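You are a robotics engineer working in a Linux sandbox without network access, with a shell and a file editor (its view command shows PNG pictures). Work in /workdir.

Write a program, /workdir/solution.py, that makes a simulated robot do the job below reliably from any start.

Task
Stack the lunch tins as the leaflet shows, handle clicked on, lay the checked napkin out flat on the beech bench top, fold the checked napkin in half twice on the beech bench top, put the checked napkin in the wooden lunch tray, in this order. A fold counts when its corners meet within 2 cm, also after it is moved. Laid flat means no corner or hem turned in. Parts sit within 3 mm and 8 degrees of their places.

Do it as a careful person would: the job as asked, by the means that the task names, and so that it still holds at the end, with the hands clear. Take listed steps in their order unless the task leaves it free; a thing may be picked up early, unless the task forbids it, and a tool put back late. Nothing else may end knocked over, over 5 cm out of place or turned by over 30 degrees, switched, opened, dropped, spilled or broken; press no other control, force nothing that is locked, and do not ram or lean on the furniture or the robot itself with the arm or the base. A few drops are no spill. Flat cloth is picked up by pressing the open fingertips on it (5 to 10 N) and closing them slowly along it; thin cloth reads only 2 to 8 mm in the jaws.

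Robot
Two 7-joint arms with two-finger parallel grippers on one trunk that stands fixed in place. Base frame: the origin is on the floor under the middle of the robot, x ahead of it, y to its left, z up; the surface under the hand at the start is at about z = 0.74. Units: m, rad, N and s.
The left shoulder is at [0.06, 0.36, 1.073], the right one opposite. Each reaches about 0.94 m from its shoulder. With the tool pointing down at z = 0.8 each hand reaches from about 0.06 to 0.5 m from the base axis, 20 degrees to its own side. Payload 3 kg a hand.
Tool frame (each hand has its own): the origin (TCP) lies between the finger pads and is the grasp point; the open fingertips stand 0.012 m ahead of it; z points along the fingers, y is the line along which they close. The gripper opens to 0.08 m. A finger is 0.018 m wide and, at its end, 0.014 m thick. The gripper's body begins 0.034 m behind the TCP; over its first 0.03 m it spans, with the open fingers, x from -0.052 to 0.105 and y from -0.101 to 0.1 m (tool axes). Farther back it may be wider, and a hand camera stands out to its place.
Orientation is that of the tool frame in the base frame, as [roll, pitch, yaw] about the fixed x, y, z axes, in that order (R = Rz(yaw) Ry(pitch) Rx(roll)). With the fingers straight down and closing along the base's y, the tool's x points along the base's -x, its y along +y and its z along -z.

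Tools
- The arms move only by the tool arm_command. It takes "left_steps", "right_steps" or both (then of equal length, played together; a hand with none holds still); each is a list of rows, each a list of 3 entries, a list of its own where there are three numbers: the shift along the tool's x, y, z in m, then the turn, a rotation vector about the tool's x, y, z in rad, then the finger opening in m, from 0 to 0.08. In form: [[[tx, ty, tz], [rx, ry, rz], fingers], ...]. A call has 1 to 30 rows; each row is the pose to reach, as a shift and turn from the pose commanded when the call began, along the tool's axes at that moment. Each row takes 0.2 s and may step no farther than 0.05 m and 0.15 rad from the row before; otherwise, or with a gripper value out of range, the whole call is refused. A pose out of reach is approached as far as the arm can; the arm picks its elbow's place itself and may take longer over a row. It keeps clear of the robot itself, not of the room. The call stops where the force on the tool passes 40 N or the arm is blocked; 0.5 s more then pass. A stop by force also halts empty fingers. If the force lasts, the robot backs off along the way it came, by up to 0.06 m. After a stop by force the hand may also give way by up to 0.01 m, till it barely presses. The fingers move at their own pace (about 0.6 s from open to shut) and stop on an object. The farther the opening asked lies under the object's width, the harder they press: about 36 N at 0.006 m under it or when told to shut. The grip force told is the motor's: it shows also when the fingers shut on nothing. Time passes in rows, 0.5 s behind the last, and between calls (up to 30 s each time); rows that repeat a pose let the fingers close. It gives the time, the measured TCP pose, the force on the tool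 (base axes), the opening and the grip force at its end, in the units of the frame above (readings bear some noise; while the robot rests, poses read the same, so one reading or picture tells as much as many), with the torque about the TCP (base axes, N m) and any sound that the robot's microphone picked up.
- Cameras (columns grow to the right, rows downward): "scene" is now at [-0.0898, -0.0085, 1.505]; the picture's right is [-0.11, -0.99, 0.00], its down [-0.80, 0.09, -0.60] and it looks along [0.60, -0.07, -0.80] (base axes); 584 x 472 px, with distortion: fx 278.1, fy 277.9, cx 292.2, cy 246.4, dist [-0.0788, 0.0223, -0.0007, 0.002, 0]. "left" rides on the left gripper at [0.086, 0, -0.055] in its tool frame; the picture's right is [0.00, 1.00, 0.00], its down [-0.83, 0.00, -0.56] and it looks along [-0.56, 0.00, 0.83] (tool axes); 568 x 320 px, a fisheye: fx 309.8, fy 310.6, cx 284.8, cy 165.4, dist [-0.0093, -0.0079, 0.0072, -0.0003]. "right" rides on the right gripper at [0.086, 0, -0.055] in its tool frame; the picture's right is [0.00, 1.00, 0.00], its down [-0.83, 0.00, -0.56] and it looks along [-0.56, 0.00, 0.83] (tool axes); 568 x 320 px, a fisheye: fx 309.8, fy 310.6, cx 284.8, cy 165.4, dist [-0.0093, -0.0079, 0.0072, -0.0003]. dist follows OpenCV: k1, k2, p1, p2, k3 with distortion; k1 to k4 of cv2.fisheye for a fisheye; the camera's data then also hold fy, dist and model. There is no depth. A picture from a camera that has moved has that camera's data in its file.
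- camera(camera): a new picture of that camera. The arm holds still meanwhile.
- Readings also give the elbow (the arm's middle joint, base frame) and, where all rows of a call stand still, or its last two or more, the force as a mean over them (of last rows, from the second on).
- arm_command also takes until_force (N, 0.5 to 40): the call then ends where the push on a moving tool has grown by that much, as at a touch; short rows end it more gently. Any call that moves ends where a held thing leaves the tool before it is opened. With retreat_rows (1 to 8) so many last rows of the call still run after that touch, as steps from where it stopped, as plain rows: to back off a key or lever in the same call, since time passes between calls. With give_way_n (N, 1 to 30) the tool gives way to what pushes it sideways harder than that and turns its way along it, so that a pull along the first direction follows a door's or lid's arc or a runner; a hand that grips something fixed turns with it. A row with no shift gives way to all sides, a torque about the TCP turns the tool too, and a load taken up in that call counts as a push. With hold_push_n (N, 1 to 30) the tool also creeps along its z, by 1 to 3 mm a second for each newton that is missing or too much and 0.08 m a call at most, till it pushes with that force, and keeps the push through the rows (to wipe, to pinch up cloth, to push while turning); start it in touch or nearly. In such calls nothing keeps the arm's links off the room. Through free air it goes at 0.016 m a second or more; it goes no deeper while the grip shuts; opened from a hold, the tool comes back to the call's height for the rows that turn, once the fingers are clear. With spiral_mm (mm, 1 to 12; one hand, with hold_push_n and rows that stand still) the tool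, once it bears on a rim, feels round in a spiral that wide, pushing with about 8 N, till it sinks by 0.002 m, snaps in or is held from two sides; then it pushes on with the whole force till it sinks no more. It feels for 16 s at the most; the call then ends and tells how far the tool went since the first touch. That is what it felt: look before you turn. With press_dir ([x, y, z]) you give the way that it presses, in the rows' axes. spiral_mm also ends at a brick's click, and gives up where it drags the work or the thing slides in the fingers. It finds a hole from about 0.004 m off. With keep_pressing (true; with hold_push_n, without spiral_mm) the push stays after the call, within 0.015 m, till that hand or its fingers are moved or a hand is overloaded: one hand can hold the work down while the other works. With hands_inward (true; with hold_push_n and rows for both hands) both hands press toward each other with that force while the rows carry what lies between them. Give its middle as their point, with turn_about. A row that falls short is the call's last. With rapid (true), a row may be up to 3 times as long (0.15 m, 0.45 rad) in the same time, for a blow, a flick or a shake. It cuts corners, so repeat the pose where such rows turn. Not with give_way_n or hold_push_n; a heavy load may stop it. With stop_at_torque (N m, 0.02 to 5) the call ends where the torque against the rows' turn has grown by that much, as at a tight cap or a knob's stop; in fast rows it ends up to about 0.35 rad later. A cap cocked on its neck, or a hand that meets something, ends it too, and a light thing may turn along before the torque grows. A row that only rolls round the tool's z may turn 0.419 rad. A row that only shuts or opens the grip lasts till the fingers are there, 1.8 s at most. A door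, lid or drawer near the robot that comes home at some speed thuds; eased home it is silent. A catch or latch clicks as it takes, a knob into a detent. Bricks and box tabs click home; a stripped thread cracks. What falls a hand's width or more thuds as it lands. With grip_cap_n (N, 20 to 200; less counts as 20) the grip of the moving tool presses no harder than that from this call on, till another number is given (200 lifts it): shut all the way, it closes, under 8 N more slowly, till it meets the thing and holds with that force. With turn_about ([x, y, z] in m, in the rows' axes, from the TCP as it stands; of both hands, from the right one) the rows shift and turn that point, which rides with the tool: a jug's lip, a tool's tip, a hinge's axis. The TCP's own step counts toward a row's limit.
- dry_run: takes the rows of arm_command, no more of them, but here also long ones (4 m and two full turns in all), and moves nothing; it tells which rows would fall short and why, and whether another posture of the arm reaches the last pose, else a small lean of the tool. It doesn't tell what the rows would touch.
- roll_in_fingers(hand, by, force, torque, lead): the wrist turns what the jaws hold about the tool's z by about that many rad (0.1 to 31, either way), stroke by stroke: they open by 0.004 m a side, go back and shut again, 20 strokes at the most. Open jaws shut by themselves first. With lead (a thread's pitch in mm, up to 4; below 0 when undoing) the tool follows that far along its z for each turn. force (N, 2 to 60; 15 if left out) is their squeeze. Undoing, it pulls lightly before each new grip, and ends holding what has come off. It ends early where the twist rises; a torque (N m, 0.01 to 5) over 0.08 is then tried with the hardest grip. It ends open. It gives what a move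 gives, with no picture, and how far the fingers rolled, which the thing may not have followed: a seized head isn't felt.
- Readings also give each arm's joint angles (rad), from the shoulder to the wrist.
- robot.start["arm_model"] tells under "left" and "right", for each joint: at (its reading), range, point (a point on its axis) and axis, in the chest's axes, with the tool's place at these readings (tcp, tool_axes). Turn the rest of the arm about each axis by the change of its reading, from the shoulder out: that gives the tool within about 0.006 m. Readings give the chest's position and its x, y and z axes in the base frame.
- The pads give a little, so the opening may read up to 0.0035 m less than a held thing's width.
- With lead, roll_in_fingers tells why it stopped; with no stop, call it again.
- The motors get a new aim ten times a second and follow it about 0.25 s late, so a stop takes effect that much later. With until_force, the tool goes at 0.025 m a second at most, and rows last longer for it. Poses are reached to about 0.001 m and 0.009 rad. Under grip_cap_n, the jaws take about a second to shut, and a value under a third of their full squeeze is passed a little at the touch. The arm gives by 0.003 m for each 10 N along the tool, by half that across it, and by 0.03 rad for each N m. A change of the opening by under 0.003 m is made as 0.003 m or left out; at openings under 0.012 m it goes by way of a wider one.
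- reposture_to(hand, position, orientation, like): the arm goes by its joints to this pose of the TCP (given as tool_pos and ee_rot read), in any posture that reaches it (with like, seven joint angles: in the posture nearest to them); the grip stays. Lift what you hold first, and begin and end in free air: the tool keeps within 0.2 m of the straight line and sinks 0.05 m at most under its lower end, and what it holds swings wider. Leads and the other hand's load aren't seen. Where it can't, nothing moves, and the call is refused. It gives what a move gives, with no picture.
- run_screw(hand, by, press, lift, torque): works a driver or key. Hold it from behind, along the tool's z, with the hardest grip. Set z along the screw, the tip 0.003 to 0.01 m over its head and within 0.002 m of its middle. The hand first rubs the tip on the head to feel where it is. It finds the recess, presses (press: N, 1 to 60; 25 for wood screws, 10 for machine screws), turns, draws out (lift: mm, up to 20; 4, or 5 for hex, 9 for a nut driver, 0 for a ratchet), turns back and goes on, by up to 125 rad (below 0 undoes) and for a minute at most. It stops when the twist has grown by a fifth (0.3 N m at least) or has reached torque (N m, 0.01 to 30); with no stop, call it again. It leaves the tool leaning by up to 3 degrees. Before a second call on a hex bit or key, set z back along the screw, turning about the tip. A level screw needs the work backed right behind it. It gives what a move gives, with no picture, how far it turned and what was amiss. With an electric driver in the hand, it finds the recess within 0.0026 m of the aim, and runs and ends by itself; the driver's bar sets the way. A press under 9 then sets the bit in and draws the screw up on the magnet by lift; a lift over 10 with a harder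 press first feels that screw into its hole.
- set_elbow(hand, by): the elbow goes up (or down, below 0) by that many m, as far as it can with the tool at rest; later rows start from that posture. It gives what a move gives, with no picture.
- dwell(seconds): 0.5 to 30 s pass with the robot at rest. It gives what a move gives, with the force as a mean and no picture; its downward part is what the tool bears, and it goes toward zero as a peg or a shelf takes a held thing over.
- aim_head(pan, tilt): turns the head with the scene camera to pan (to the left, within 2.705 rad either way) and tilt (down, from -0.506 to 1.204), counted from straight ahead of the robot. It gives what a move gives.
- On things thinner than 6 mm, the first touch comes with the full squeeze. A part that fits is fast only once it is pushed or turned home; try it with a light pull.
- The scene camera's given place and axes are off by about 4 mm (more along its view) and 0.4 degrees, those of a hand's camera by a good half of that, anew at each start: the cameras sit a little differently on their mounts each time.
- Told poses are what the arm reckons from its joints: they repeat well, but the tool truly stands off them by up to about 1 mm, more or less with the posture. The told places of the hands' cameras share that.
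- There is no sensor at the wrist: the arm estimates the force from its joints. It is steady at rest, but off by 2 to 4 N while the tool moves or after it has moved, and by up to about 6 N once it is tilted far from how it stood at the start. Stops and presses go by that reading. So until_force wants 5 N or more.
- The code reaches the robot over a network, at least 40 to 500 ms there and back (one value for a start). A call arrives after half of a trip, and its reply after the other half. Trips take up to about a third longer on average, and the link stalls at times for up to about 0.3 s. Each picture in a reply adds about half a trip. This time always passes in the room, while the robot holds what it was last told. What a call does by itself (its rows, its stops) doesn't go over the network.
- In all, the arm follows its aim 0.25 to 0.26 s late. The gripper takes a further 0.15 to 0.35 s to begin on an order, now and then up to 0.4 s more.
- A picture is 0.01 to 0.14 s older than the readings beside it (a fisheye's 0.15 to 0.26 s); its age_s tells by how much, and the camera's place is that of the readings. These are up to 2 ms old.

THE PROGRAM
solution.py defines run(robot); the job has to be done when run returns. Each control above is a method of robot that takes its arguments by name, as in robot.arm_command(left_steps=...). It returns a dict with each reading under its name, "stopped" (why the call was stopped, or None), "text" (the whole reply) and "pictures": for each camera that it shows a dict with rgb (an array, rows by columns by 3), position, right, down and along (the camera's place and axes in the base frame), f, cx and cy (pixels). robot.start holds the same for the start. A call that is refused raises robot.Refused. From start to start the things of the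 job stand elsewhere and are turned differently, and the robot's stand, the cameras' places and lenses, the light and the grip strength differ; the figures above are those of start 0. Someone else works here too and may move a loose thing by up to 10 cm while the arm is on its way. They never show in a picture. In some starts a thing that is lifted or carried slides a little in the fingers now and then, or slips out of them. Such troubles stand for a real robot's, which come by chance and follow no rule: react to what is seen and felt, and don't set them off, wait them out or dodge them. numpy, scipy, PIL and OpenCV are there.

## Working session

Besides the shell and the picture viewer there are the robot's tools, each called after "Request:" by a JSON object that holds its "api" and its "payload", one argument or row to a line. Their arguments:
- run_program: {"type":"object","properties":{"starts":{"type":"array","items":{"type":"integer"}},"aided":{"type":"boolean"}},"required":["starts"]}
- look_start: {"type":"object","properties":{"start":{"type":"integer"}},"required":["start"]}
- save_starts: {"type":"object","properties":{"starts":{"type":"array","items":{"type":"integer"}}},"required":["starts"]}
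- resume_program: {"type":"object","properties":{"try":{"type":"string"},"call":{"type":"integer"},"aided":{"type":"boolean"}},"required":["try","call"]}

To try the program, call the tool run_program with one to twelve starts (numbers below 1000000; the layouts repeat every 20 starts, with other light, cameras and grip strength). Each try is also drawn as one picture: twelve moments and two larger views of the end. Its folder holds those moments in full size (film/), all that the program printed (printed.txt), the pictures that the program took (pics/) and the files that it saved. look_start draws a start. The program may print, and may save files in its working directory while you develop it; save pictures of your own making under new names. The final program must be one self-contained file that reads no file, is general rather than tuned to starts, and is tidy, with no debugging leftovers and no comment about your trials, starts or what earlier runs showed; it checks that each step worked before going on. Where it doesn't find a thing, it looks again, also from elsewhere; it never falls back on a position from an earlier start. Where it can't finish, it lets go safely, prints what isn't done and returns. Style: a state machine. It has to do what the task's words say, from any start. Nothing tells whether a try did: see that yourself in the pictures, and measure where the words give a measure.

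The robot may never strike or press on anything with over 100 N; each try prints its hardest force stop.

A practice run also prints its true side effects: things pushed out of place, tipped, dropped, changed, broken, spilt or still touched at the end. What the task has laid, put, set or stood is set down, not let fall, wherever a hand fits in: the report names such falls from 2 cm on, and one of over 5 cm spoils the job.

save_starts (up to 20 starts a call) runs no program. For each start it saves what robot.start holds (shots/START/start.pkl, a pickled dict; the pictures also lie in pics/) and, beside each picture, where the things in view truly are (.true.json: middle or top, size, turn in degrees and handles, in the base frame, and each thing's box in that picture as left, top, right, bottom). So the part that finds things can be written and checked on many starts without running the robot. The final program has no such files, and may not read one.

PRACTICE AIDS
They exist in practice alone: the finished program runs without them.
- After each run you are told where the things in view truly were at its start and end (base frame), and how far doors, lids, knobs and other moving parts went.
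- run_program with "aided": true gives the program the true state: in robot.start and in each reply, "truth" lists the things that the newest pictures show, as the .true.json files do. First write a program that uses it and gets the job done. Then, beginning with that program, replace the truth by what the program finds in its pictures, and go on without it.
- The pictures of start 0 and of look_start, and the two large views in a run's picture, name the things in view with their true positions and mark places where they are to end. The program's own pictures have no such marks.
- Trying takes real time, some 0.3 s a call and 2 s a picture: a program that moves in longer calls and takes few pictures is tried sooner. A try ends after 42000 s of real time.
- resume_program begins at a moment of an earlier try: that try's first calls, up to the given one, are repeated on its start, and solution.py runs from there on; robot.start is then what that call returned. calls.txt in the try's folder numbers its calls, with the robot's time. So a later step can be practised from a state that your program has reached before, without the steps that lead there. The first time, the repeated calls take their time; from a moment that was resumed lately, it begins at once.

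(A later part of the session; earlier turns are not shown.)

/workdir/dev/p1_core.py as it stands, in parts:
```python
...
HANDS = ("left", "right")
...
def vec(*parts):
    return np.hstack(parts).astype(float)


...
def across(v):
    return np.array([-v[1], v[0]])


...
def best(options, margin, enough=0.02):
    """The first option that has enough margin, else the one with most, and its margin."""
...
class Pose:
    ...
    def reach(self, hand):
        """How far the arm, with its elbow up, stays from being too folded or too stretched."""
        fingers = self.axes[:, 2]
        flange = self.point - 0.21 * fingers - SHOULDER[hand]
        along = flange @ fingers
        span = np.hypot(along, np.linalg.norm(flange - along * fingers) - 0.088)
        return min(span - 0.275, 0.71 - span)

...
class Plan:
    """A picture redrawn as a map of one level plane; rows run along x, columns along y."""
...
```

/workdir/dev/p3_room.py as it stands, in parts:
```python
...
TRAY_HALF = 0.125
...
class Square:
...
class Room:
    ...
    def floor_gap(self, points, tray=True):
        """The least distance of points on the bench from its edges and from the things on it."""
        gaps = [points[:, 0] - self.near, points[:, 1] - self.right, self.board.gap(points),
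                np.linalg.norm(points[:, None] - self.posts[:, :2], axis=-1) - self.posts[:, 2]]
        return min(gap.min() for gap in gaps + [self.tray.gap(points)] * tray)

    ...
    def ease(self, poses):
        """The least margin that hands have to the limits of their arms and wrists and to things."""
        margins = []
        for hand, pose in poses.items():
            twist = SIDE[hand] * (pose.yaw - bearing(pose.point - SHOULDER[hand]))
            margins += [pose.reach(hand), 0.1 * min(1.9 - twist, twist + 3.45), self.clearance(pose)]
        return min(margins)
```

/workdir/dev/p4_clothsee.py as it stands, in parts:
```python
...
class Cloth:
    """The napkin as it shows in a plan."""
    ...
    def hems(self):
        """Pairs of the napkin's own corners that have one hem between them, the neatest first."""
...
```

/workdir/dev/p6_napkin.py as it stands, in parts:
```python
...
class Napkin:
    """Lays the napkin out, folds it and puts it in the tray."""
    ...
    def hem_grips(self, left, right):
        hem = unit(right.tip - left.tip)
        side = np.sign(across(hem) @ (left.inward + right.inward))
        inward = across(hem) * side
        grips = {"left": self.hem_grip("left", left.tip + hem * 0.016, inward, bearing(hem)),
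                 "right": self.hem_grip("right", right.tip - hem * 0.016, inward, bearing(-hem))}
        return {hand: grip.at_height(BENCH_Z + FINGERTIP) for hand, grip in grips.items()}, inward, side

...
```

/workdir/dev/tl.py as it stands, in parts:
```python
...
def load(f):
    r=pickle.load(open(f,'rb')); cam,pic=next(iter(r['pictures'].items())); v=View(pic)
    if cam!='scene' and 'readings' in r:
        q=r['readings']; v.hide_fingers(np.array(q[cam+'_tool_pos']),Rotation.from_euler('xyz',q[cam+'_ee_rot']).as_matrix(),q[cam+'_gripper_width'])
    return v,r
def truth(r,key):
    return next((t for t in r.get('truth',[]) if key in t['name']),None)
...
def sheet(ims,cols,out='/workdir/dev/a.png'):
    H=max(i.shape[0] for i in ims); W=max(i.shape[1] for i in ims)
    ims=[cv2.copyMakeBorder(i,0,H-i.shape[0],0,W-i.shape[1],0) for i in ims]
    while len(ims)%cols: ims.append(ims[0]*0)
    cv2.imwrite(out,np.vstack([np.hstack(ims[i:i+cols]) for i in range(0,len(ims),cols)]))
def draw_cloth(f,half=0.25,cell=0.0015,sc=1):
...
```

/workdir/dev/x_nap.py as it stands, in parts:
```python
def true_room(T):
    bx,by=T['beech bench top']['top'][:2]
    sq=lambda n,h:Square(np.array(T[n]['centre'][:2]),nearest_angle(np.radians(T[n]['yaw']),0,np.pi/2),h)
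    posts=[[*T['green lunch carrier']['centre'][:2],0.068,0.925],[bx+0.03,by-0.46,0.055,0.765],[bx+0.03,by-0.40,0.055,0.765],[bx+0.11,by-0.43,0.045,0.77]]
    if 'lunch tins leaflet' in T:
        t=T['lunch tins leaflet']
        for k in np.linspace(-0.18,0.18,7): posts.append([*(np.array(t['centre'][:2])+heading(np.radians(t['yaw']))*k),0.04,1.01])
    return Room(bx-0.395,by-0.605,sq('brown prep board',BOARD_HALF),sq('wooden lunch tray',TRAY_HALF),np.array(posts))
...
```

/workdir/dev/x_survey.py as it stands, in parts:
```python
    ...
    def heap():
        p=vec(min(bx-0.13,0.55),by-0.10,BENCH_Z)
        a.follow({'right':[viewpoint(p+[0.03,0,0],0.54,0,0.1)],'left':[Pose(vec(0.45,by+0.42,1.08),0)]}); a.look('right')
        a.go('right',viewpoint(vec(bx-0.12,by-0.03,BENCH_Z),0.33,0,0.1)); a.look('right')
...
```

```bash
cd /workdir; for s in 0 1 2 3; do echo "== $s"; cat runs/021_start$s/log.txt | cut -c1-190; done
```

```text
== 0
site [0.565, -0.165]
   [8 t=15.7] flatten open 0.20 top 0.825 [[524,-99,0],[477,-206,0],[551,-85,45],[416,56,27]]
flat? 0.1912 0.0 0.352 0
   [11 t=29] press [('r', 2.6, 13.3, 8)]
   [15 t=38.5] take_far_end open 0.15 top 0.902 [[588,-475,21],[637,-491,95],[656,-474,76],[558,-286,27]]
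   [17 t=40.1] take_far_end open 0.15 top 0.902 [[588,-477,21],[637,-491,95],[656,-474,76],[558,-286,27]]
TROUBLE the left hand fell short
   [25 t=56.3] flatten open 0.15 top 0.809 [[557,-353,0],[588,-493,0],[640,-399,49],[583,-344,0]]
   [27 t=58.7] flatten open 0.15 top 0.809 [[557,-353,0],[588,-493,0],[640,-399,49],[583,-344,0]]
flat? 0.1557 0.0 0.352 0
   [30 t=68] press [('r', 3.8, 15.0, 9)]
   [34 t=79.8] take_far_end open 0.15 top 0.910 [[652,-339,6],[633,-438,3],[656,-551,165],[586,-420,1]]
   [36 t=81.3] take_far_end open 0.15 top 0.910 [[652,-339,6],[633,-438,3],[656,-551,165],[586,-420,0]]
   [38 t=82.8] take_far_end open 0.15 top 0.910 [[652,-339,6],[633,-438,3],[656,-550,165],[586,-420,0]]
TROUBLE the left hand fell short
   [41 t=88.9] stopped in row 7 (left hand): the force on the tool passed its limit at 54 N (the readings
== 1
site [0.565, -0.115]
   [8 t=16.8] flatten open 0.20 top 0.825 [[574,-49,0],[527,-156,0],[601,-35,45],[466,106,27]]
flat? 0.2023 0.0 0.352 0
   [11 t=26] press [('r', 2.8, 14.0, 7)]
   [15 t=36.5] take_far_end open 0.29 top 0.887 [[556,-277,11],[634,-427,146],[516,-262,3],[570,-87,17]]
   [18 t=45] press [('l', 2.0, 13.3, 7)]
   [25 t=58.9] take_apex open 0.42 top 0.780 [[444,-144,0],[670,-285,35],[432,-138,0],[683,84,20]]
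   [28 t=66] press [('l', 2.0, 13.7, 8)]
   [35 t=83.8] flatten open 0.79 top 0.781 [[633,-336,0],[389,-267,39],[396,36,0],[714,3,2]]
flat? 0.8215 0.0 0.352 3
   [38 t=93] press [('l', 1.8, 13.5, 9), ('r', 0.0, 14.2, 8)]
   [44 t=101.8] flatten open 0.78 top 0.774 [[619,-331,0],[364,-273,22],[406,51,0],[719,1,0]]
flat? 0.8113 0.0 0.352 2
   [47 t=111] press [('l', 0.4, 13.4, 10), ('r', 2.2, 13.9, 8)]
   [53 t=119.6] flatten open 0.74 top 0.774 [[598,-326,25],[364,-270,24],[406,51,0],[707,-5,0]]
flat? 0.7626 0.0 0.352 1
   [56 t=132] press [('l', 2.2, 13.5, 8), ('r', 0.0, 14.2, 8)]
   [62 t=147.2] flatten open 0.74 top 0.774 [[597,-327,25],[361,-270,23],[400,39,1],[706,-19,0]]
flat? 0.7648 0.0 0.352 1
   [65 t=159] press [('l', 14.0, 13.6, 8), ('r', 0.0, 14.1, 9)]
   [72 t=172.0] flatten open 0.75 top 0.774 [[598,-335,13],[359,-271,21],[400,37,6],[705,-21,0]]
flat? 0.7687 0.0 0.352 1
   [75 t=181] press [('r', 2.6, 14.5, 7)]
   [80 t=193.4] take_far_end open 0.42 top 0.881 [[532,-236,27],[499,-110,2],[579,-256,0],[623,-415,137]]
   [83 t=201] press [('l', 2.0, 13.3, 8)]
   [90 t=214.6] take_apex open 0.37 top 0.774 [[628,-53,8],[691,68,8],[629,-80,1],[665,-268,31]]
   [93 t=222] press [('l', 2.2, 13.4, 6)]
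   [100 t=240.4] flatten open 0.68 top 0.767 [[673,-224,8],[548,82,0],[458,-15,0],[399,-311,25]]
flat? 0.7156 0.0 0.352 1
   [103 t=252] press [('l', 2.8, 13.1, 10), ('r', 2.0, 13.8, 7)]
   [110 t=268.8] flatten open 0.89 top 0.760 [[741,-267,0],[719,50,0],[461,74,19],[417,-253,0]]
flat? 0.9203 0.0629 0.0225 2
   [113 t=279] press [('l', 2.0, 13.4, 6), ('r', 1.6, 13.9, 15)]
   [120 t=295.6] flatten open 0.96 top 0.756 [[737,-286,1],[722,58,15],[386,56,12],[393,-279,0]]
flat? 1.0121 0.9149 0.0106 4
== 2
site [0.575, -0.215]
   [8 t=16.9] flatten open 0.19 top 0.818 [[626,-131,0],[565,-240,0],[661,-127,28],[559,30,33]]
flat? 0.1924 0.0 0.352 0
   [11 t=26] press [('r', 11.8, 13.3, 8)]
   [16 t=38.4] take_far_end open 0.34 top 0.886 [[538,-383,0],[671,-574,98],[576,-444,0],[538,-206,22]]
   [19 t=46] press [('l', 2.7, 13.5, 8)]
   [26 t=60.6] take_apex open 0.41 top 0.786 [[464,-233,0],[677,-415,0],[465,-229,0],[711,-17,10]]
TROUBLE the left hand fell short
   [33 t=77.7] flatten open 0.24 top 0.827 [[489,-221,14],[593,-262,18],[491,-244,0],[715,-136,0]]
flat? 0.2271 0.0 0.352 0
   [36 t=87] press [('r', 3.0, 13.3, 9)]
   [41 t=99.4] take_far_end open 0.19 top 0.887 [[659,-551,127],[572,-324,31],[677,-556,119],[621,-405,0]]
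   [43 t=101.4] take_far_end open 0.19 top 0.887 [[659,-551,127],[572,-324,31],[677,-557,119],[621,-405,0]]
TROUBLE the left hand fell short
   [47 t=113.5] stopped in row 10 (left hand): the force on the tool passed its limit at 66 N (the reading
== 3
site [0.565, -0.115]
   [8 t=16.3] flatten open 0.20 top 0.825 [[574,-49,0],[527,-156,0],[601,-35,45],[466,106,27]]
flat? 0.1935 0.0 0.352 0
   [11 t=28] press [('r', 2.4, 13.2, 8)]
   [15 t=39.1] take_far_end open 0.33 top 0.890 [[604,-232,0],[647,-460,110],[583,-273,-1],[479,-97,19]]
   [18 t=49] press [('l', 2.7, 13.6, 10)]
   [25 t=64.9] take_apex open 0.47 top 0.781 [[468,-143,0],[661,-326,4],[438,-122,3],[686,92,0]]
   [28 t=74] press [('l', 2.0, 13.8, 10)]
   [35 t=92.6] flatten open 0.78 top 0.778 [[649,-289,0],[370,-289,0],[367,39,8],[708,-15,5]]
flat? 0.7762 0.0 0.352 2
   [38 t=106] press [('l', 2.0, 14.0, 7), ('r', 0.0, 13.7, 8)]
   [44 t=118.8] flatten open 0.75 top 0.775 [[650,-287,0],[359,-281,0],[355,26,4],[699,-17,4]]
flat? 0.7387 0.0 0.352 1
   [47 t=129] press [('l', 1.7, 13.6, 9), ('r', 2.0, 13.7, 7)]
   [54 t=147.1] flatten open 0.88 top 0.767 [[736,-227,0],[410,-285,0],[393,63,3],[735,53,9]]
flat? 0.8655 0.0 0.352 4
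   [57 t=161] press [('l', 0.0, 13.6, 8), ('r', 1.7, 13.8, 7)]
   [63 t=173.9] flatten open 0.89 top 0.766 [[741,-227,0],[412,-284,0],[401,66,3],[744,40,7]]
flat? 0.8671 0.0 0.352 2
   [66 t=186] press [('l', 2.0, 13.7, 4), ('r', 0.0, 13.3, 16)]
   [72 t=197.8] flatten open 0.87 top 0.767 [[741,-227,0],[412,-275,0],[410,65,5],[746,46,7]]
flat? 0.8535 0.0 0.352 1
   [75 t=211] press [('r', 2.7, 13.8, 8)]
   [80 t=225.3] take_far_end open 0.27 top 0.886 [[640,-434,113],[505,-248,0],[419,-75,2],[576,-296,0]]
   [83 t=235] press [('l', 2.7, 12.6, 8)]
   [90 t=250.6] take_apex open 0.39 top 0.776 [[671,-313,2],[467,-103,4],[668,124,5],[478,-116,0]]
   [93 t=259] press [('l', 2.4, 13.9, 7)]
   [100 t=279.1] flatten open 0.47 top 0.768 [[401,-265,1],[368,18,5],[710,38,13],[377,5,0]]
flat? 0.4473 0.0 0.352 0
   [103 t=291] press [('r', 2.7, 12.3, 8)]
```

```bash
cd /workdir && for s in 5 6 7 8; do echo "== $s"; cat runs/021_start$s/log.txt | cut -c1-190; done
```

```text
== 5
site [0.565, -0.165]
   [8 t=18.2] flatten open 0.20 top 0.825 [[574,-99,0],[527,-206,0],[601,-85,45],[466,56,27]]
flat? 0.197 0.0 0.352 0
   [11 t=28] press [('r', 13.1, 13.4, 8)]
   [16 t=40.1] take_far_end open 0.44 top 0.880 [[564,-272,2],[631,-467,139],[587,-346,0],[464,-117,12]]
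   [19 t=48] press [('l', 2.1, 13.4, 6)]
   [26 t=62.4] take_apex open 0.46 top 0.775 [[445,-175,0],[671,-352,32],[434,-165,0],[697,55,15]]
   [29 t=70] press [('l', 1.9, 13.7, 8)]
   [36 t=89.0] flatten open 0.97 top 0.756 [[714,-361,0],[366,-345,10],[383,-12,15],[728,-10,1]]
flat? 0.988 0.6639 0.0077 4
FLAT
   [39 t=99] press [('l', 1.9, 13.2, 8), ('r', 1.9, 13.6, 5)]
   [46 t=117.1] folded open 0.50 top 0.757 [[746,-150,0],[748,-157,0],[418,-35,0],[417,-29,0]]
folded [-0.0026, -0.0013, 0.0027, 0.0006] 1.0067
FOLD1
   [50 t=129] press [('l', 1.9, 15.2, 9), ('r', 2.7, 15.3, 7)]
  w [0.0019, 0.0027]
   [58 t=145.6] folded open 0.30 top 0.771 [[522,77,0],[527,-30,0],[440,-10,0],[492,82,2]]
folded [0.0256, 0.0052, 0.0144, 0.0611] 1.2184
TROUBLE the fold is not neat
   [62 t=153.3] flatten open 0.30 top 0.771 [[522,77,0],[527,-30,0],[440,-10,0],[492,82,2]]
flat? 0.2968 0.0 0.352 0
   [65 t=163] press [('r', 2.2, 14.3, 9)]
   [70 t=176.7] take_far_end open 0.38 top 0.878 [[616,-71,0],[454,-334,0],[649,-503,132],[549,-312,0]]
   [73 t=186] press [('l', 2.1, 12.2, 8)]
   [80 t=201.5] take_apex open 0.49 top 0.773 [[689,64,0],[449,-148,0],[672,-393,23],[441,-167,0]]
TROUBLE the left hand fell short
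   [87 t=217.1] flatten open 0.25 top 0.784 [[717,-57,0],[507,-261,0],[470,-182,0],[494,-250,0]]
flat? 0.2511 0.0 0.352 0
   [90 t=226] press [('r', 3.4, 14.3, 7)]
   [95 t=241.0] take_far_end open 0.12 top 0.897 [[594,-457,44],[663,-389,0],[672,-395,1],[674,-396,2]]
   [97 t=243.0] take_far_end open 0.12 top 0.897 [[593,-457,44],[663,-389,0],[672,-395,1],[674,-396,2]]
   [99 t=245.0] take_far_end open 0.12 top 0.897 [[593,-457,44],[663,-389,0],[672,-395,1],[674,-396,2]]
TROUBLE the left hand fell short
   [102 t=252.7] stopped in row 7 (left hand): the force on the tool passed its limit at 58 N (the readings
== 6
site [0.565, -0.065]
   [8 t=14.7] flatten open 0.20 top 0.825 [[574,1,0],[527,-106,0],[601,15,45],[466,156,27]]
flat? 0.1992 0.0 0.352 0
   [11 t=26] press [('r', 3.1, 13.1, 8)]
   [15 t=36.2] take_far_end open 0.39 top 0.881 [[535,-227,0],[626,-377,137],[554,-171,0],[519,-22,13]]
   [18 t=45] press [('l', 2.1, 14.1, 8)]
   [25 t=57.6] take_apex open 0.44 top 0.778 [[468,-108,0],[664,-240,29],[439,-78,0],[692,147,11]]
   [28 t=66] press [('l', 1.8, 14.0, 7)]
   [35 t=81.9] flatten open 0.79 top 0.774 [[635,-250,2],[375,-206,11],[386,69,6],[734,18,1]]
flat? 0.8045 0.0 0.352 2
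   [38 t=94] press [('l', 1.8, 13.8, 8), ('r', 0.0, 12.9, 8)]
   [44 t=105.7] flatten open 0.80 top 0.772 [[635,-252,7],[371,-210,9],[379,73,0],[727,15,1]]
flat? 0.8113 0.0 0.352 3
   [47 t=119] press [('l', 2.1, 13.7, 13), ('r', 2.1, 13.2, 8)]
   [54 t=139.3] flatten open 0.97 top 0.756 [[408,-240,0],[420,107,3],[736,99,0],[756,-245,1]]
flat? 0.9813 0.7356 0.0102 4
   [57 t=148] press [('l', 18.7, 13.7, 0), ('r', 29.1, 13.0, 0)]
   [57 t=147.8] stopped in row 7 (right hand): the force on the tool passed its limit at 86 N (the reading
   [65 t=166.6] flatten open 0.98 top 0.751 [[397,-237,0],[381,111,5],[719,128,0],[742,-225,0]]
flat? 0.9969 0.7948 0.0111 4
   [68 t=178] press [('l', 2.1, 14.0, 8), ('r', 2.1, 13.1, 6)]
   [75 t=194.1] flatten open 0.99 top 0.758 [[410,-240,0],[413,112,9],[751,110,0],[743,-240,0]]
flat? 0.9964 0.7002 0.0099 4
   [78 t=206] press [('r', 2.1, 13.3, 10)]
   [83 t=217.7] take_far_end open 0.33 top 0.871 [[560,-233,0],[537,11,0],[581,-222,15],[644,-407,119]]
   [86 t=225] press [('l', 2.6, 12.8, 7)]
   [93 t=239.0] take_apex open 0.45 top 0.777 [[447,-82,2],[683,130,2],[439,-63,5],[679,-262,-1]]
   [96 t=247] press [('l', 3.9, 16.0, 11)]
   [103 t=264.9] flatten open 0.46 top 0.774 [[370,71,0],[696,39,6],[397,96,8],[443,-209,0]]
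flat? 0.4582 0.0 0.352 0
   [106 t=274] press [('r', 5.2, 16.4, 12)]
   [111 t=288.3] take_far_end open 0.31 top 0.878 [[646,-319,0],[436,-138,0],[614,-287,0],[628,-353,101]]
   [114 t=297] press [('l', 2.9, 12.9, 7)]
== 7
site [0.565, -0.215]
   [8 t=15.7] flatten open 0.20 top 0.825 [[574,-149,0],[527,-256,0],[601,-135,45],[466,6,27]]
flat? 0.1985 0.0 0.352 0
   [11 t=26] press [('r', 2.9, 13.6, 7)]
   [15 t=35.8] take_far_end open 0.26 top 0.887 [[573,-468,0],[647,-542,146],[430,-356,13],[423,-281,8]]
   [18 t=44] press [('l', 1.7, 12.5, 7)]
   [25 t=56.2] take_apex open 0.30 top 0.793 [[483,-277,0],[672,-398,35],[658,-129,6],[694,-44,6]]
TROUBLE the left hand fell short
   [32 t=73.0] flatten open 0.16 top 0.828 [[553,-226,1],[550,-252,14],[664,-237,21],[692,-184,3]]
flat? 0.1576 0.0 0.352 0
   [35 t=82] press [('r', 3.4, 14.1, 6)]
   [40 t=94.3] take_far_end open 0.27 top 0.892 [[643,-501,98],[671,-558,84],[601,-294,0],[628,-362,1]]
TROUBLE the left hand fell short
   [44 t=103.5] stopped in row 8 (left hand): the force on the tool passed its limit at 64 N (the readings
== 8
site [0.575, -0.215]
   [8 t=16.7] flatten open 0.20 top 0.825 [[624,-149,0],[577,-256,0],[651,-135,45],[516,6,27]]
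flat? 0.198 0.0 0.352 0
   [11 t=28] press [('r', 2.2, 13.1, 10)]
   [15 t=39.3] take_far_end open 0.39 top 0.885 [[598,-427,19],[658,-554,95],[573,-366,4],[528,-170,23]]
   [18 t=48] press [('l', 2.5, 13.7, 8)]
   [25 t=63.7] take_apex open 0.47 top 0.779 [[474,-231,0],[683,-431,0],[447,-208,0],[710,-2,7]]
   [28 t=73] press [('l', 2.0, 13.5, 10)]
   [35 t=90.4] flatten open 0.79 top 0.768 [[634,-392,0],[427,-395,0],[381,-69,0],[710,-80,5]]
flat? 0.7998 0.0 0.352 1
   [38 t=104] press [('l', 2.7, 13.8, 8), ('r', 1.5, 13.3, 8)]
   [45 t=123.0] flatten open 0.91 top 0.770 [[438,-376,0],[451,-37,8],[764,-38,0],[793,-356,3]]
flat? 0.9209 -0.0037 0.0157 2
   [48 t=134] press [('l', 3.0, 13.6, 8), ('r', 1.8, 13.4, 6)]
TROUBLE the left hand fell short
TROUBLE the right hand fell short
   [58 t=154.1] flatten open 0.91 top 0.769 [[444,-373,0],[460,-36,8],[785,-48,0],[793,-362,5]]
flat? 0.9304 0.0283 0.0151 2
   [61 t=166] press [('r', 2.2, 13.4, 5)]
   [65 t=177.9] take_far_end open 0.32 top 0.877 [[651,-567,133],[564,-412,0],[427,-151,2],[606,-375,0]]
   [68 t=189] press [('l', 2.0, 12.4, 8)]
   [75 t=203.2] take_apex open 0.49 top 0.767 [[669,-461,23],[451,-225,11],[692,26,13],[504,-223,0]]
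   [78 t=212] press [('l', 1.8, 13.8, 7)]
   [85 t=230.5] flatten open 0.76 top 0.769 [[416,-415,20],[384,-84,9],[732,-46,3],[633,-321,23]]
flat? 0.76 0.0 0.352 1
   [89 t=246] press [('l', 2.2, 13.3, 7), ('r', 0.0, 13.5, 8)]
   [95 t=258.7] flatten open 0.77 top 0.771 [[412,-418,10],[383,-90,3],[728,-50,2],[633,-321,23]]
flat? 0.7694 0.0 0.352 1
   [98 t=272] press [('l', 2.2, 13.9, 8), ('r', 0.0, 13.4, 7)]
   [104 t=285.6] flatten open 0.75 top 0.771 [[411,-420,9],[390,-90,14],[723,-51,2],[633,-321,23]]
flat? 0.7557 0.0 0.352 1
   [107 t=299] press [('l', 2.0, 13.3, 8), ('r', 0.0, 13.5, 9)]
```

```bash
cd /workdir; cat dev/t_show.py; cd dev; python t_show.py 4 ../runs/021_start1/035*.pkl ../runs/021_start3/035*.pkl ../runs/021_start6/035*.pkl ../runs/021_start8/035*.pkl ../runs/021_start1/044*.pkl ../runs/021_start3/054*.pkl ../runs/021_start6/044*.pkl ../runs/021_start8/045*.pkl
```

```text
from tl import *
# usage: t_show.py cols files...
ims=[]
for f in sys.argv[2:]:
    v,r=load(f)
    ims.append(crop(f,half=100,size=334) if not v.fisheye else draw_cloth(f))
sheet(ims,int(sys.argv[1]))
```

View /workdir/dev/a.png

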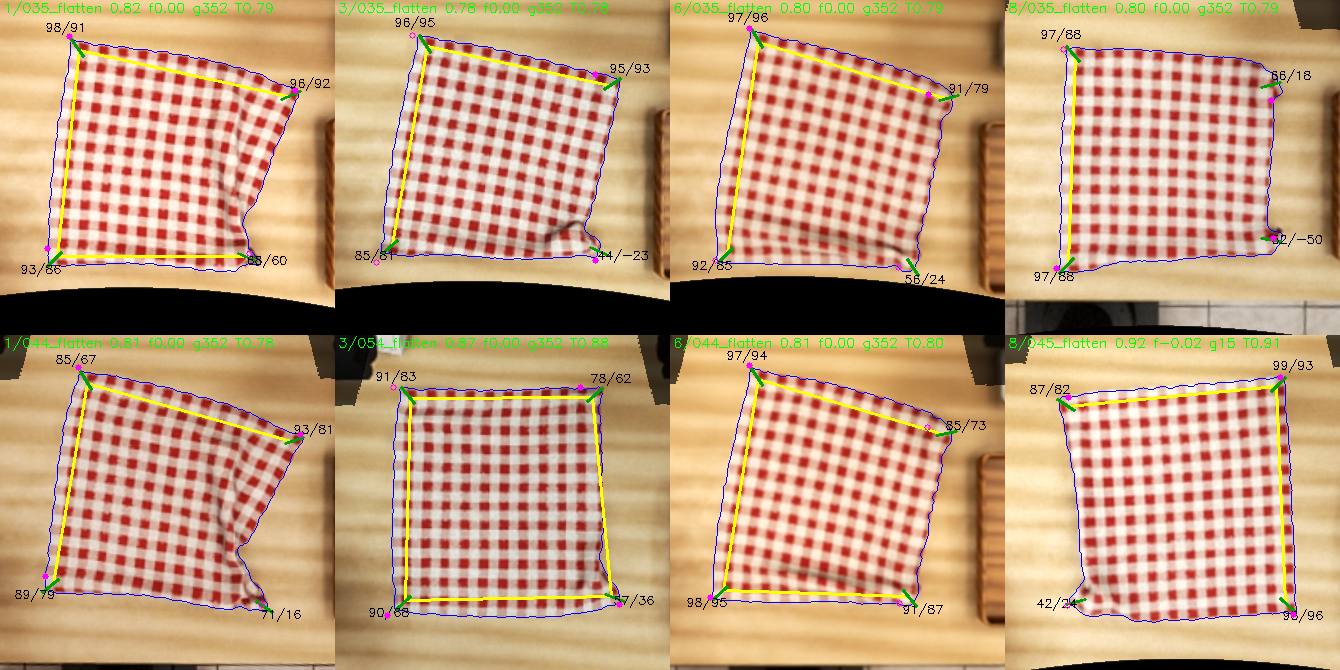

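```bash
cd /workdir && sed -n 34,46p runs/021_start1/calls.txt | cut -c1-400; ls runs/021_start1 runs/021_start1/pics | head -60; cat dev/tl.py
```

```text
34 83.8 s arm_command
35 84.0 s camera
36 87.9 s arm_command
37 89.7 s arm_command
38 93.0 s arm_command
39 94.1 s arm_command
40 95.3 s arm_command
41 96.8 s arm_command
42 98.0 s arm_command
43 101.8 s arm_command
44 101.9 s camera
45 105.8 s arm_command
46 107.7 s arm_command
runs/021_start1:
008_flatten.pkl
015_take_far_end.pkl
025_take_apex.pkl
035_flatten.pkl
044_flatten.pkl
053_flatten.pkl
062_flatten.pkl
072_flatten.pkl
080_take_far_end.pkl
090_take_apex.pkl
100_flatten.pkl
110_flatten.pkl
120_flatten.pkl
calls.txt
film
film.png
log.txt
pics
printed.txt
solution.py

runs/021_start1/pics:
000_left.json
000_left.png
000_right.json
000_right.png
000_scene.json
000_scene.png
011_right.json
011_right.png
020_left.json
020_left.png
034_left.json
034_left.png
049_right.json
049_right.png
061_right.json
061_right.png
072_right.json
072_right.png
084_right.json
084_right.png
097_right.json
097_right.png
107_left.json
107_left.png
118_left.json
118_left.png
130_right.json
130_right.png
142_right.json
142_right.png
154_right.json
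154_right.png
import sys,pickle,glob,os
src=''.join(open('/workdir/dev/'+f).read() for f in sorted(os.listdir('/workdir/dev')) if f.startswith('p') and f[1].isdigit())
exec(compile(src,'parts','exec'))
def load(f):
    r=pickle.load(open(f,'rb')); cam,pic=next(iter(r['pictures'].items())); v=View(pic)
    if cam!='scene' and 'readings' in r:
        q=r['readings']; v.hide_fingers(np.array(q[cam+'_tool_pos']),Rotation.from_euler('xyz',q[cam+'_ee_rot']).as_matrix(),q[cam+'_gripper_width'])
    return v,r
def truth(r,key):
    return next((t for t in r.get('truth',[]) if key in t['name']),None)
def canvas(P,sc=1):
    im=P.rgb[::-1,::-1,::-1].astype(np.uint8).copy(); im[~P.seen[::-1,::-1]]//=3
    im=cv2.resize(im,None,fx=sc,fy=sc); n=P.rgb.shape[0]
    return im,lambda xy:np.int32(np.round((n-1-(np.asarray(xy)[...,:2]-P.origin)[...,::-1]/P.cell+0.5)*sc-0.5))
def sheet(ims,cols,out='/workdir/dev/a.png'):
    H=max(i.shape[0] for i in ims); W=max(i.shape[1] for i in ims)
    ims=[cv2.copyMakeBorder(i,0,H-i.shape[0],0,W-i.shape[1],0) for i in ims]
    while len(ims)%cols: ims.append(ims[0]*0)
    cv2.imwrite(out,np.vstack([np.hstack(ims[i:i+cols]) for i in range(0,len(ims),cols)]))
def draw_cloth(f,half=0.25,cell=0.0015,sc=1):
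    v,r=load(f); t=truth(r,'napkin'); c=t['centre'] if t else v.place+v.axes[2]*(0.74-v.place[2])/v.axes[2][2]
    P=Plan(v,c,half,0.742,cell); C=Cloth(P); im,px=canvas(P,sc)
    if len(C.outline): cv2.polylines(im,[px(C.outline)],True,(255,0,0))
    for p,q in C.hems(): cv2.line(im,px(p.tip+p.inward*.02),px(q.tip+q.inward*.02),(0,255,255),2)
    for k in C.corners:
        cv2.line(im,px(k.tip),px(k.tip+k.inward*0.03),(0,160,0),2); cv2.putText(im,'%d/%.0f'%(k.match*100,k.grade*100),px(k.tip-k.inward*0.015)-[20,0],0,.4,(0,0,0))
    fl=C.flatness()
    t=truth(r,'napkin')
    if t:
        for q in t['own_corners']: cv2.circle(im,px(q),3,(255,0,255),-1 if q[2]<0.746 else 1)
    cv2.putText(im,f.split('start')[-1][:-4]+' %.2f f%.2f g%.0f T%.2f'%(C.area/NAPKIN**2,fl[0],fl[1]*1000,t['lies_open'] if t else 0),(3,12),0,.45,(0,255,0))
    return im
def crop(f,key='napkin',half=90,size=334):
    v,r=load(f); t=truth(r,key); cx,cy=np.int32(v.project(t['centre'])) if t else (292,200)
    im=cv2.copyMakeBorder(v.rgb[...,::-1],half,half,half,half,0)[cy:cy+2*half,cx:cx+2*half]
    im=cv2.resize(im,(size,size),interpolation=cv2.INTER_CUBIC); cv2.putText(im,f.split('start')[-1][:-4],(3,12),0,.45,(0,255,0)); return im
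```

```bash
cd /workdir/dev && cat > t_hem.py <<'E'
from tl import *
import re
src=open('x_nap.py').read().split('def slide')[0]; exec(src)
ims=[]
for s,n,res in [(1,35,'l+ r-'),(1,44,'l- r+'),(1,53,'l+ r-'),(1,100,'++'),(1,110,'++'),(3,35,'l+ r-'),(3,44,'++'),(3,54,'l- r+'),(3,63,'l+ r-'),(6,35,'l+ r-'),(6,44,'++'),(6,54,'STOP'),(6,65,'++'),(8,35,'++'),(8,85,'l+ r-'),(8,95,'l+ r-')]:
    f='../runs/021_start%d/%03d_flatten.pkl'%(s,n); v,r=load(f); t=truth(r,'napkin')
    st=pickle.load(open('../shots/%d/start.pkl'%s,'rb'))
    T={}
    for j in glob.glob('../shots/%d/pics/*.true.json'%s):
        import json
        for th in json.load(open(j))['things']: T[th['name']]=th
    room=true_room(T); room.tray=Square(vec(room.near+0.185,room.right+0.135),0.0,TRAY_HALF)
    N=Napkin(None,room); C=Cloth(Plan(v,t['centre'],0.3,0.742,0.00145))
    def margin(option):
        left, right = (option[0][hand].point[:2] for hand in HANDS)
        return min(room.ease(option[0]), left[1] - right[1] + 0.08, room.floor_gap(np.array([left, right])) - 0.02)
    for hem in C.hems():
        (grips, inward, side), ease = best((N.hem_grips(*ends) for ends in (hem, hem[::-1])), margin, 1)
        if ease>-0.015: break
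    oc=np.array(t['own_corners']); out=[]
    for h in HANDS:
        g=grips[h]; k=np.argmin(np.linalg.norm(oc[:,:2]-g.point[:2],axis=1)); d=oc[k,:2]-g.point[:2]
        out.append('%s c%d out %.1f along %.1f z %.0f reach %.0f yaw %.0f'%(h[0],k,-(d@inward)*1000,abs(d@across(inward))*1000,oc[k,2]*1000-741,g.reach(h)*1000,np.degrees(g.yaw)))
    print(s,n,res,'|',*out,sep='  ')
E
python t_hem.py
```

```text
1  35  l+ r-  |  l c3 out 17.4 along 21.4 z 2 reach 50 yaw -103  r c0 out 13.4 along 9.0 z 0 reach 217 yaw 77
1  44  l- r+  |  l c3 out 17.8 along 20.9 z 0 reach 46 yaw -106  r c0 out 15.8 along 8.8 z 0 reach 202 yaw 74
1  53  l+ r-  |  l c2 out 16.3 along 8.4 z 0 reach 116 yaw -11  r c3 out 21.3 along 21.0 z 0 reach 77 yaw 169
1  100  ++  |  l c1 out 10.0 along 16.9 z 0 reach 214 yaw -69  r c0 out 16.1 along 15.2 z 8 reach 172 yaw 111
1  110  ++  |  l c2 out -0.7 along 7.4 z 19 reach 144 yaw -96  r c3 out 8.9 along 10.7 z 0 reach 38 yaw 84
3  35  l+ r-  |  l c2 out 20.3 along 31.5 z 8 reach 131 yaw -10  r c3 out 24.7 along 13.3 z 5 reach 77 yaw 170
3  44  ++  |  l c3 out 11.4 along 26.7 z 4 reach 44 yaw -101  r c0 out 14.1 along 23.0 z 0 reach 207 yaw 79
3  54  l- r+  |  l c2 out 26.1 along 25.6 z 3 reach 132 yaw -2  r c3 out 25.8 along 16.9 z 9 reach 23 yaw 178
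3  63  l+ r-  |  l c2 out 19.7 along 27.4 z 3 reach 132 yaw -88  r c1 out 19.3 along 8.5 z 0 reach 34 yaw 92
6  35  l+ r-  |  l c2 out 17.6 along 13.5 z 6 reach 109 yaw -8  r c3 out 18.3 along 18.5 z 1 reach 39 yaw 172
6  44  ++  |  l c2 out 17.6 along 14.0 z 0 reach 102 yaw -9  r c3 out 17.4 along 19.3 z 1 reach 47 yaw 171
6  54  STOP  |  l c1 out 3.1 along 14.0 z 3 reach 101 yaw -90  r c0 out 13.7 along 16.1 z 0 reach 40 yaw 90
6  65  ++  |  l c2 out 17.0 along 12.5 z 0 reach 96 yaw -86  r c3 out 18.3 along 17.6 z 0 reach 104 yaw 94
8  35  ++  |  l c2 out 18.3 along 10.6 z 0 reach 203 yaw -2  r c3 out 16.8 along 11.3 z 5 reach 96 yaw 178
8  85  l+ r-  |  l c1 out 8.5 along 19.6 z 9 reach 213 yaw 4  r c2 out 19.1 along 16.0 z 3 reach 67 yaw 184
8  95  l+ r-  |  l c1 out 14.9 along 25.0 z 3 reach 210 yaw 5  r c2 out 22.7 along 16.5 z 2 reach 73 yaw 185
```

```bash
cd /workdir/dev && ls -l --time-style=full-iso ../runs/021_start1/008_flatten.pkl ../runs/021_start1/120_flatten.pkl ../runs/021_start8/104_flatten.pkl | cut -c30-; ls ../runs/008_start1; cat > t_heap.py <<'E'
from tl import *
ims=[]
for s in [1,2,4,12,16,17]:
    for f in sorted(glob.glob('../runs/008_start%d/*heap.pkl'%s))[:1]:
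        ims.append(draw_cloth(f,half=0.17,cell=0.00075))
sheet(ims,3)
E
python t_heap.py
```

```text
81 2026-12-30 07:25:59.875953025 +0000 ../runs/021_start1/008_flatten.pkl
09 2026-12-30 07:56:08.470889472 +0000 ../runs/021_start1/120_flatten.pkl
86 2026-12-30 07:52:51.773654273 +0000 ../runs/021_start8/104_flatten.pkl
002_survey.pkl
003_survey.pkl
004_survey.pkl
006_parts.pkl
008_parts.pkl
010_parts.pkl
012_parts.pkl
014_parts.pkl
016_tray.pkl
022_heap.pkl
024_heap.pkl
calls.txt
film
film.png
pics
printed.txt
solution.py
```

View /workdir/dev/a.png

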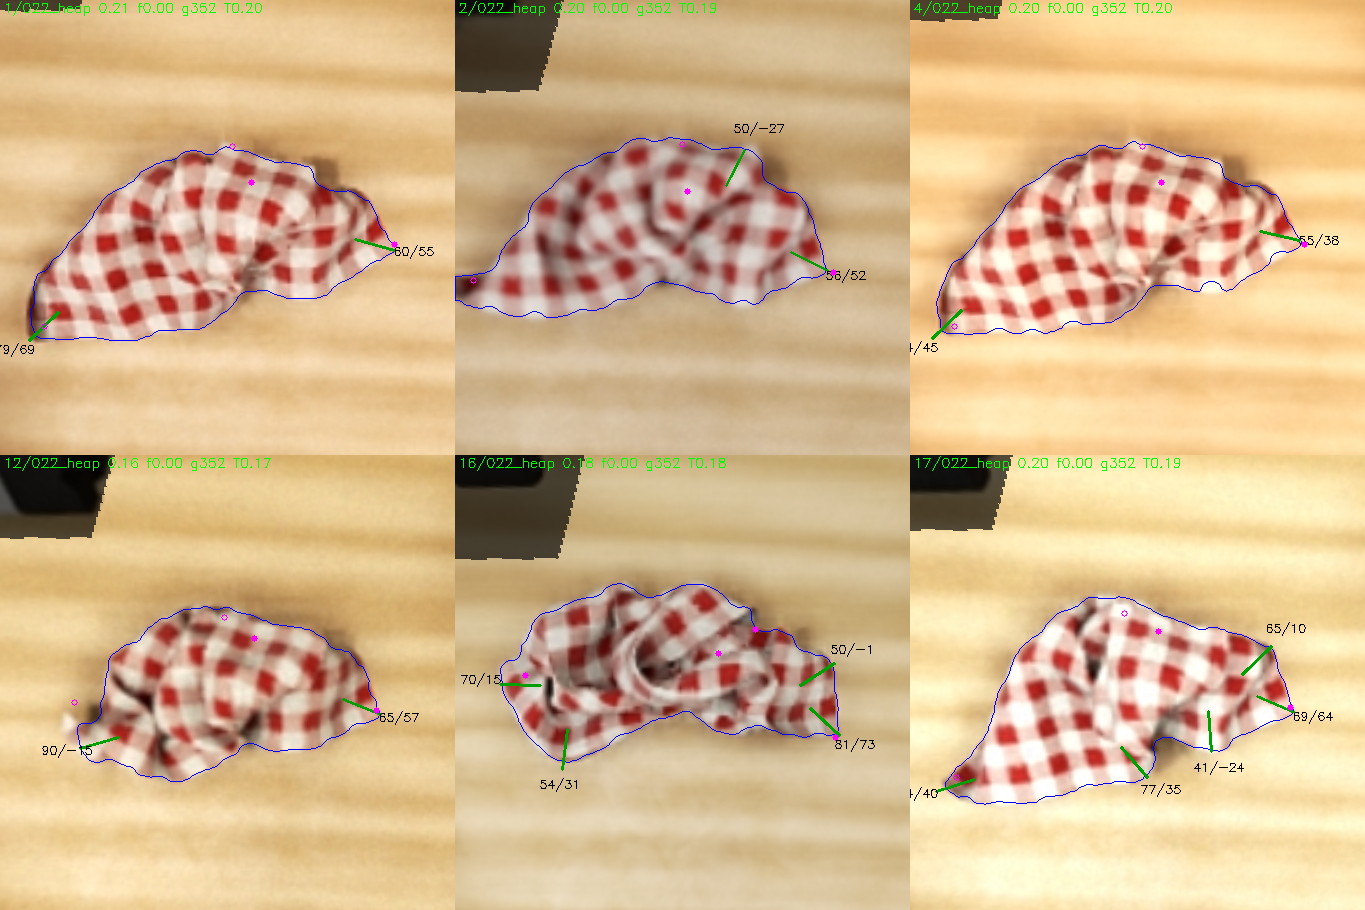

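```bash
cd /workdir/dev && python t_show.py 4 ../runs/021_start2/026*.pkl ../runs/021_start5/080*.pkl ../runs/021_start7/025*.pkl ../runs/021_start1/025*.pkl ../runs/021_start0/015*.pkl ../runs/021_start7/015*.pkl ../runs/021_start1/015*.pkl ../runs/021_start5/016*.pkl ../runs/021_start5/036*.pkl ../runs/021_start5/046*.pkl ../runs/021_start5/058*.pkl ../runs/021_start6/065*.pkl
```

```text
(no output)
```

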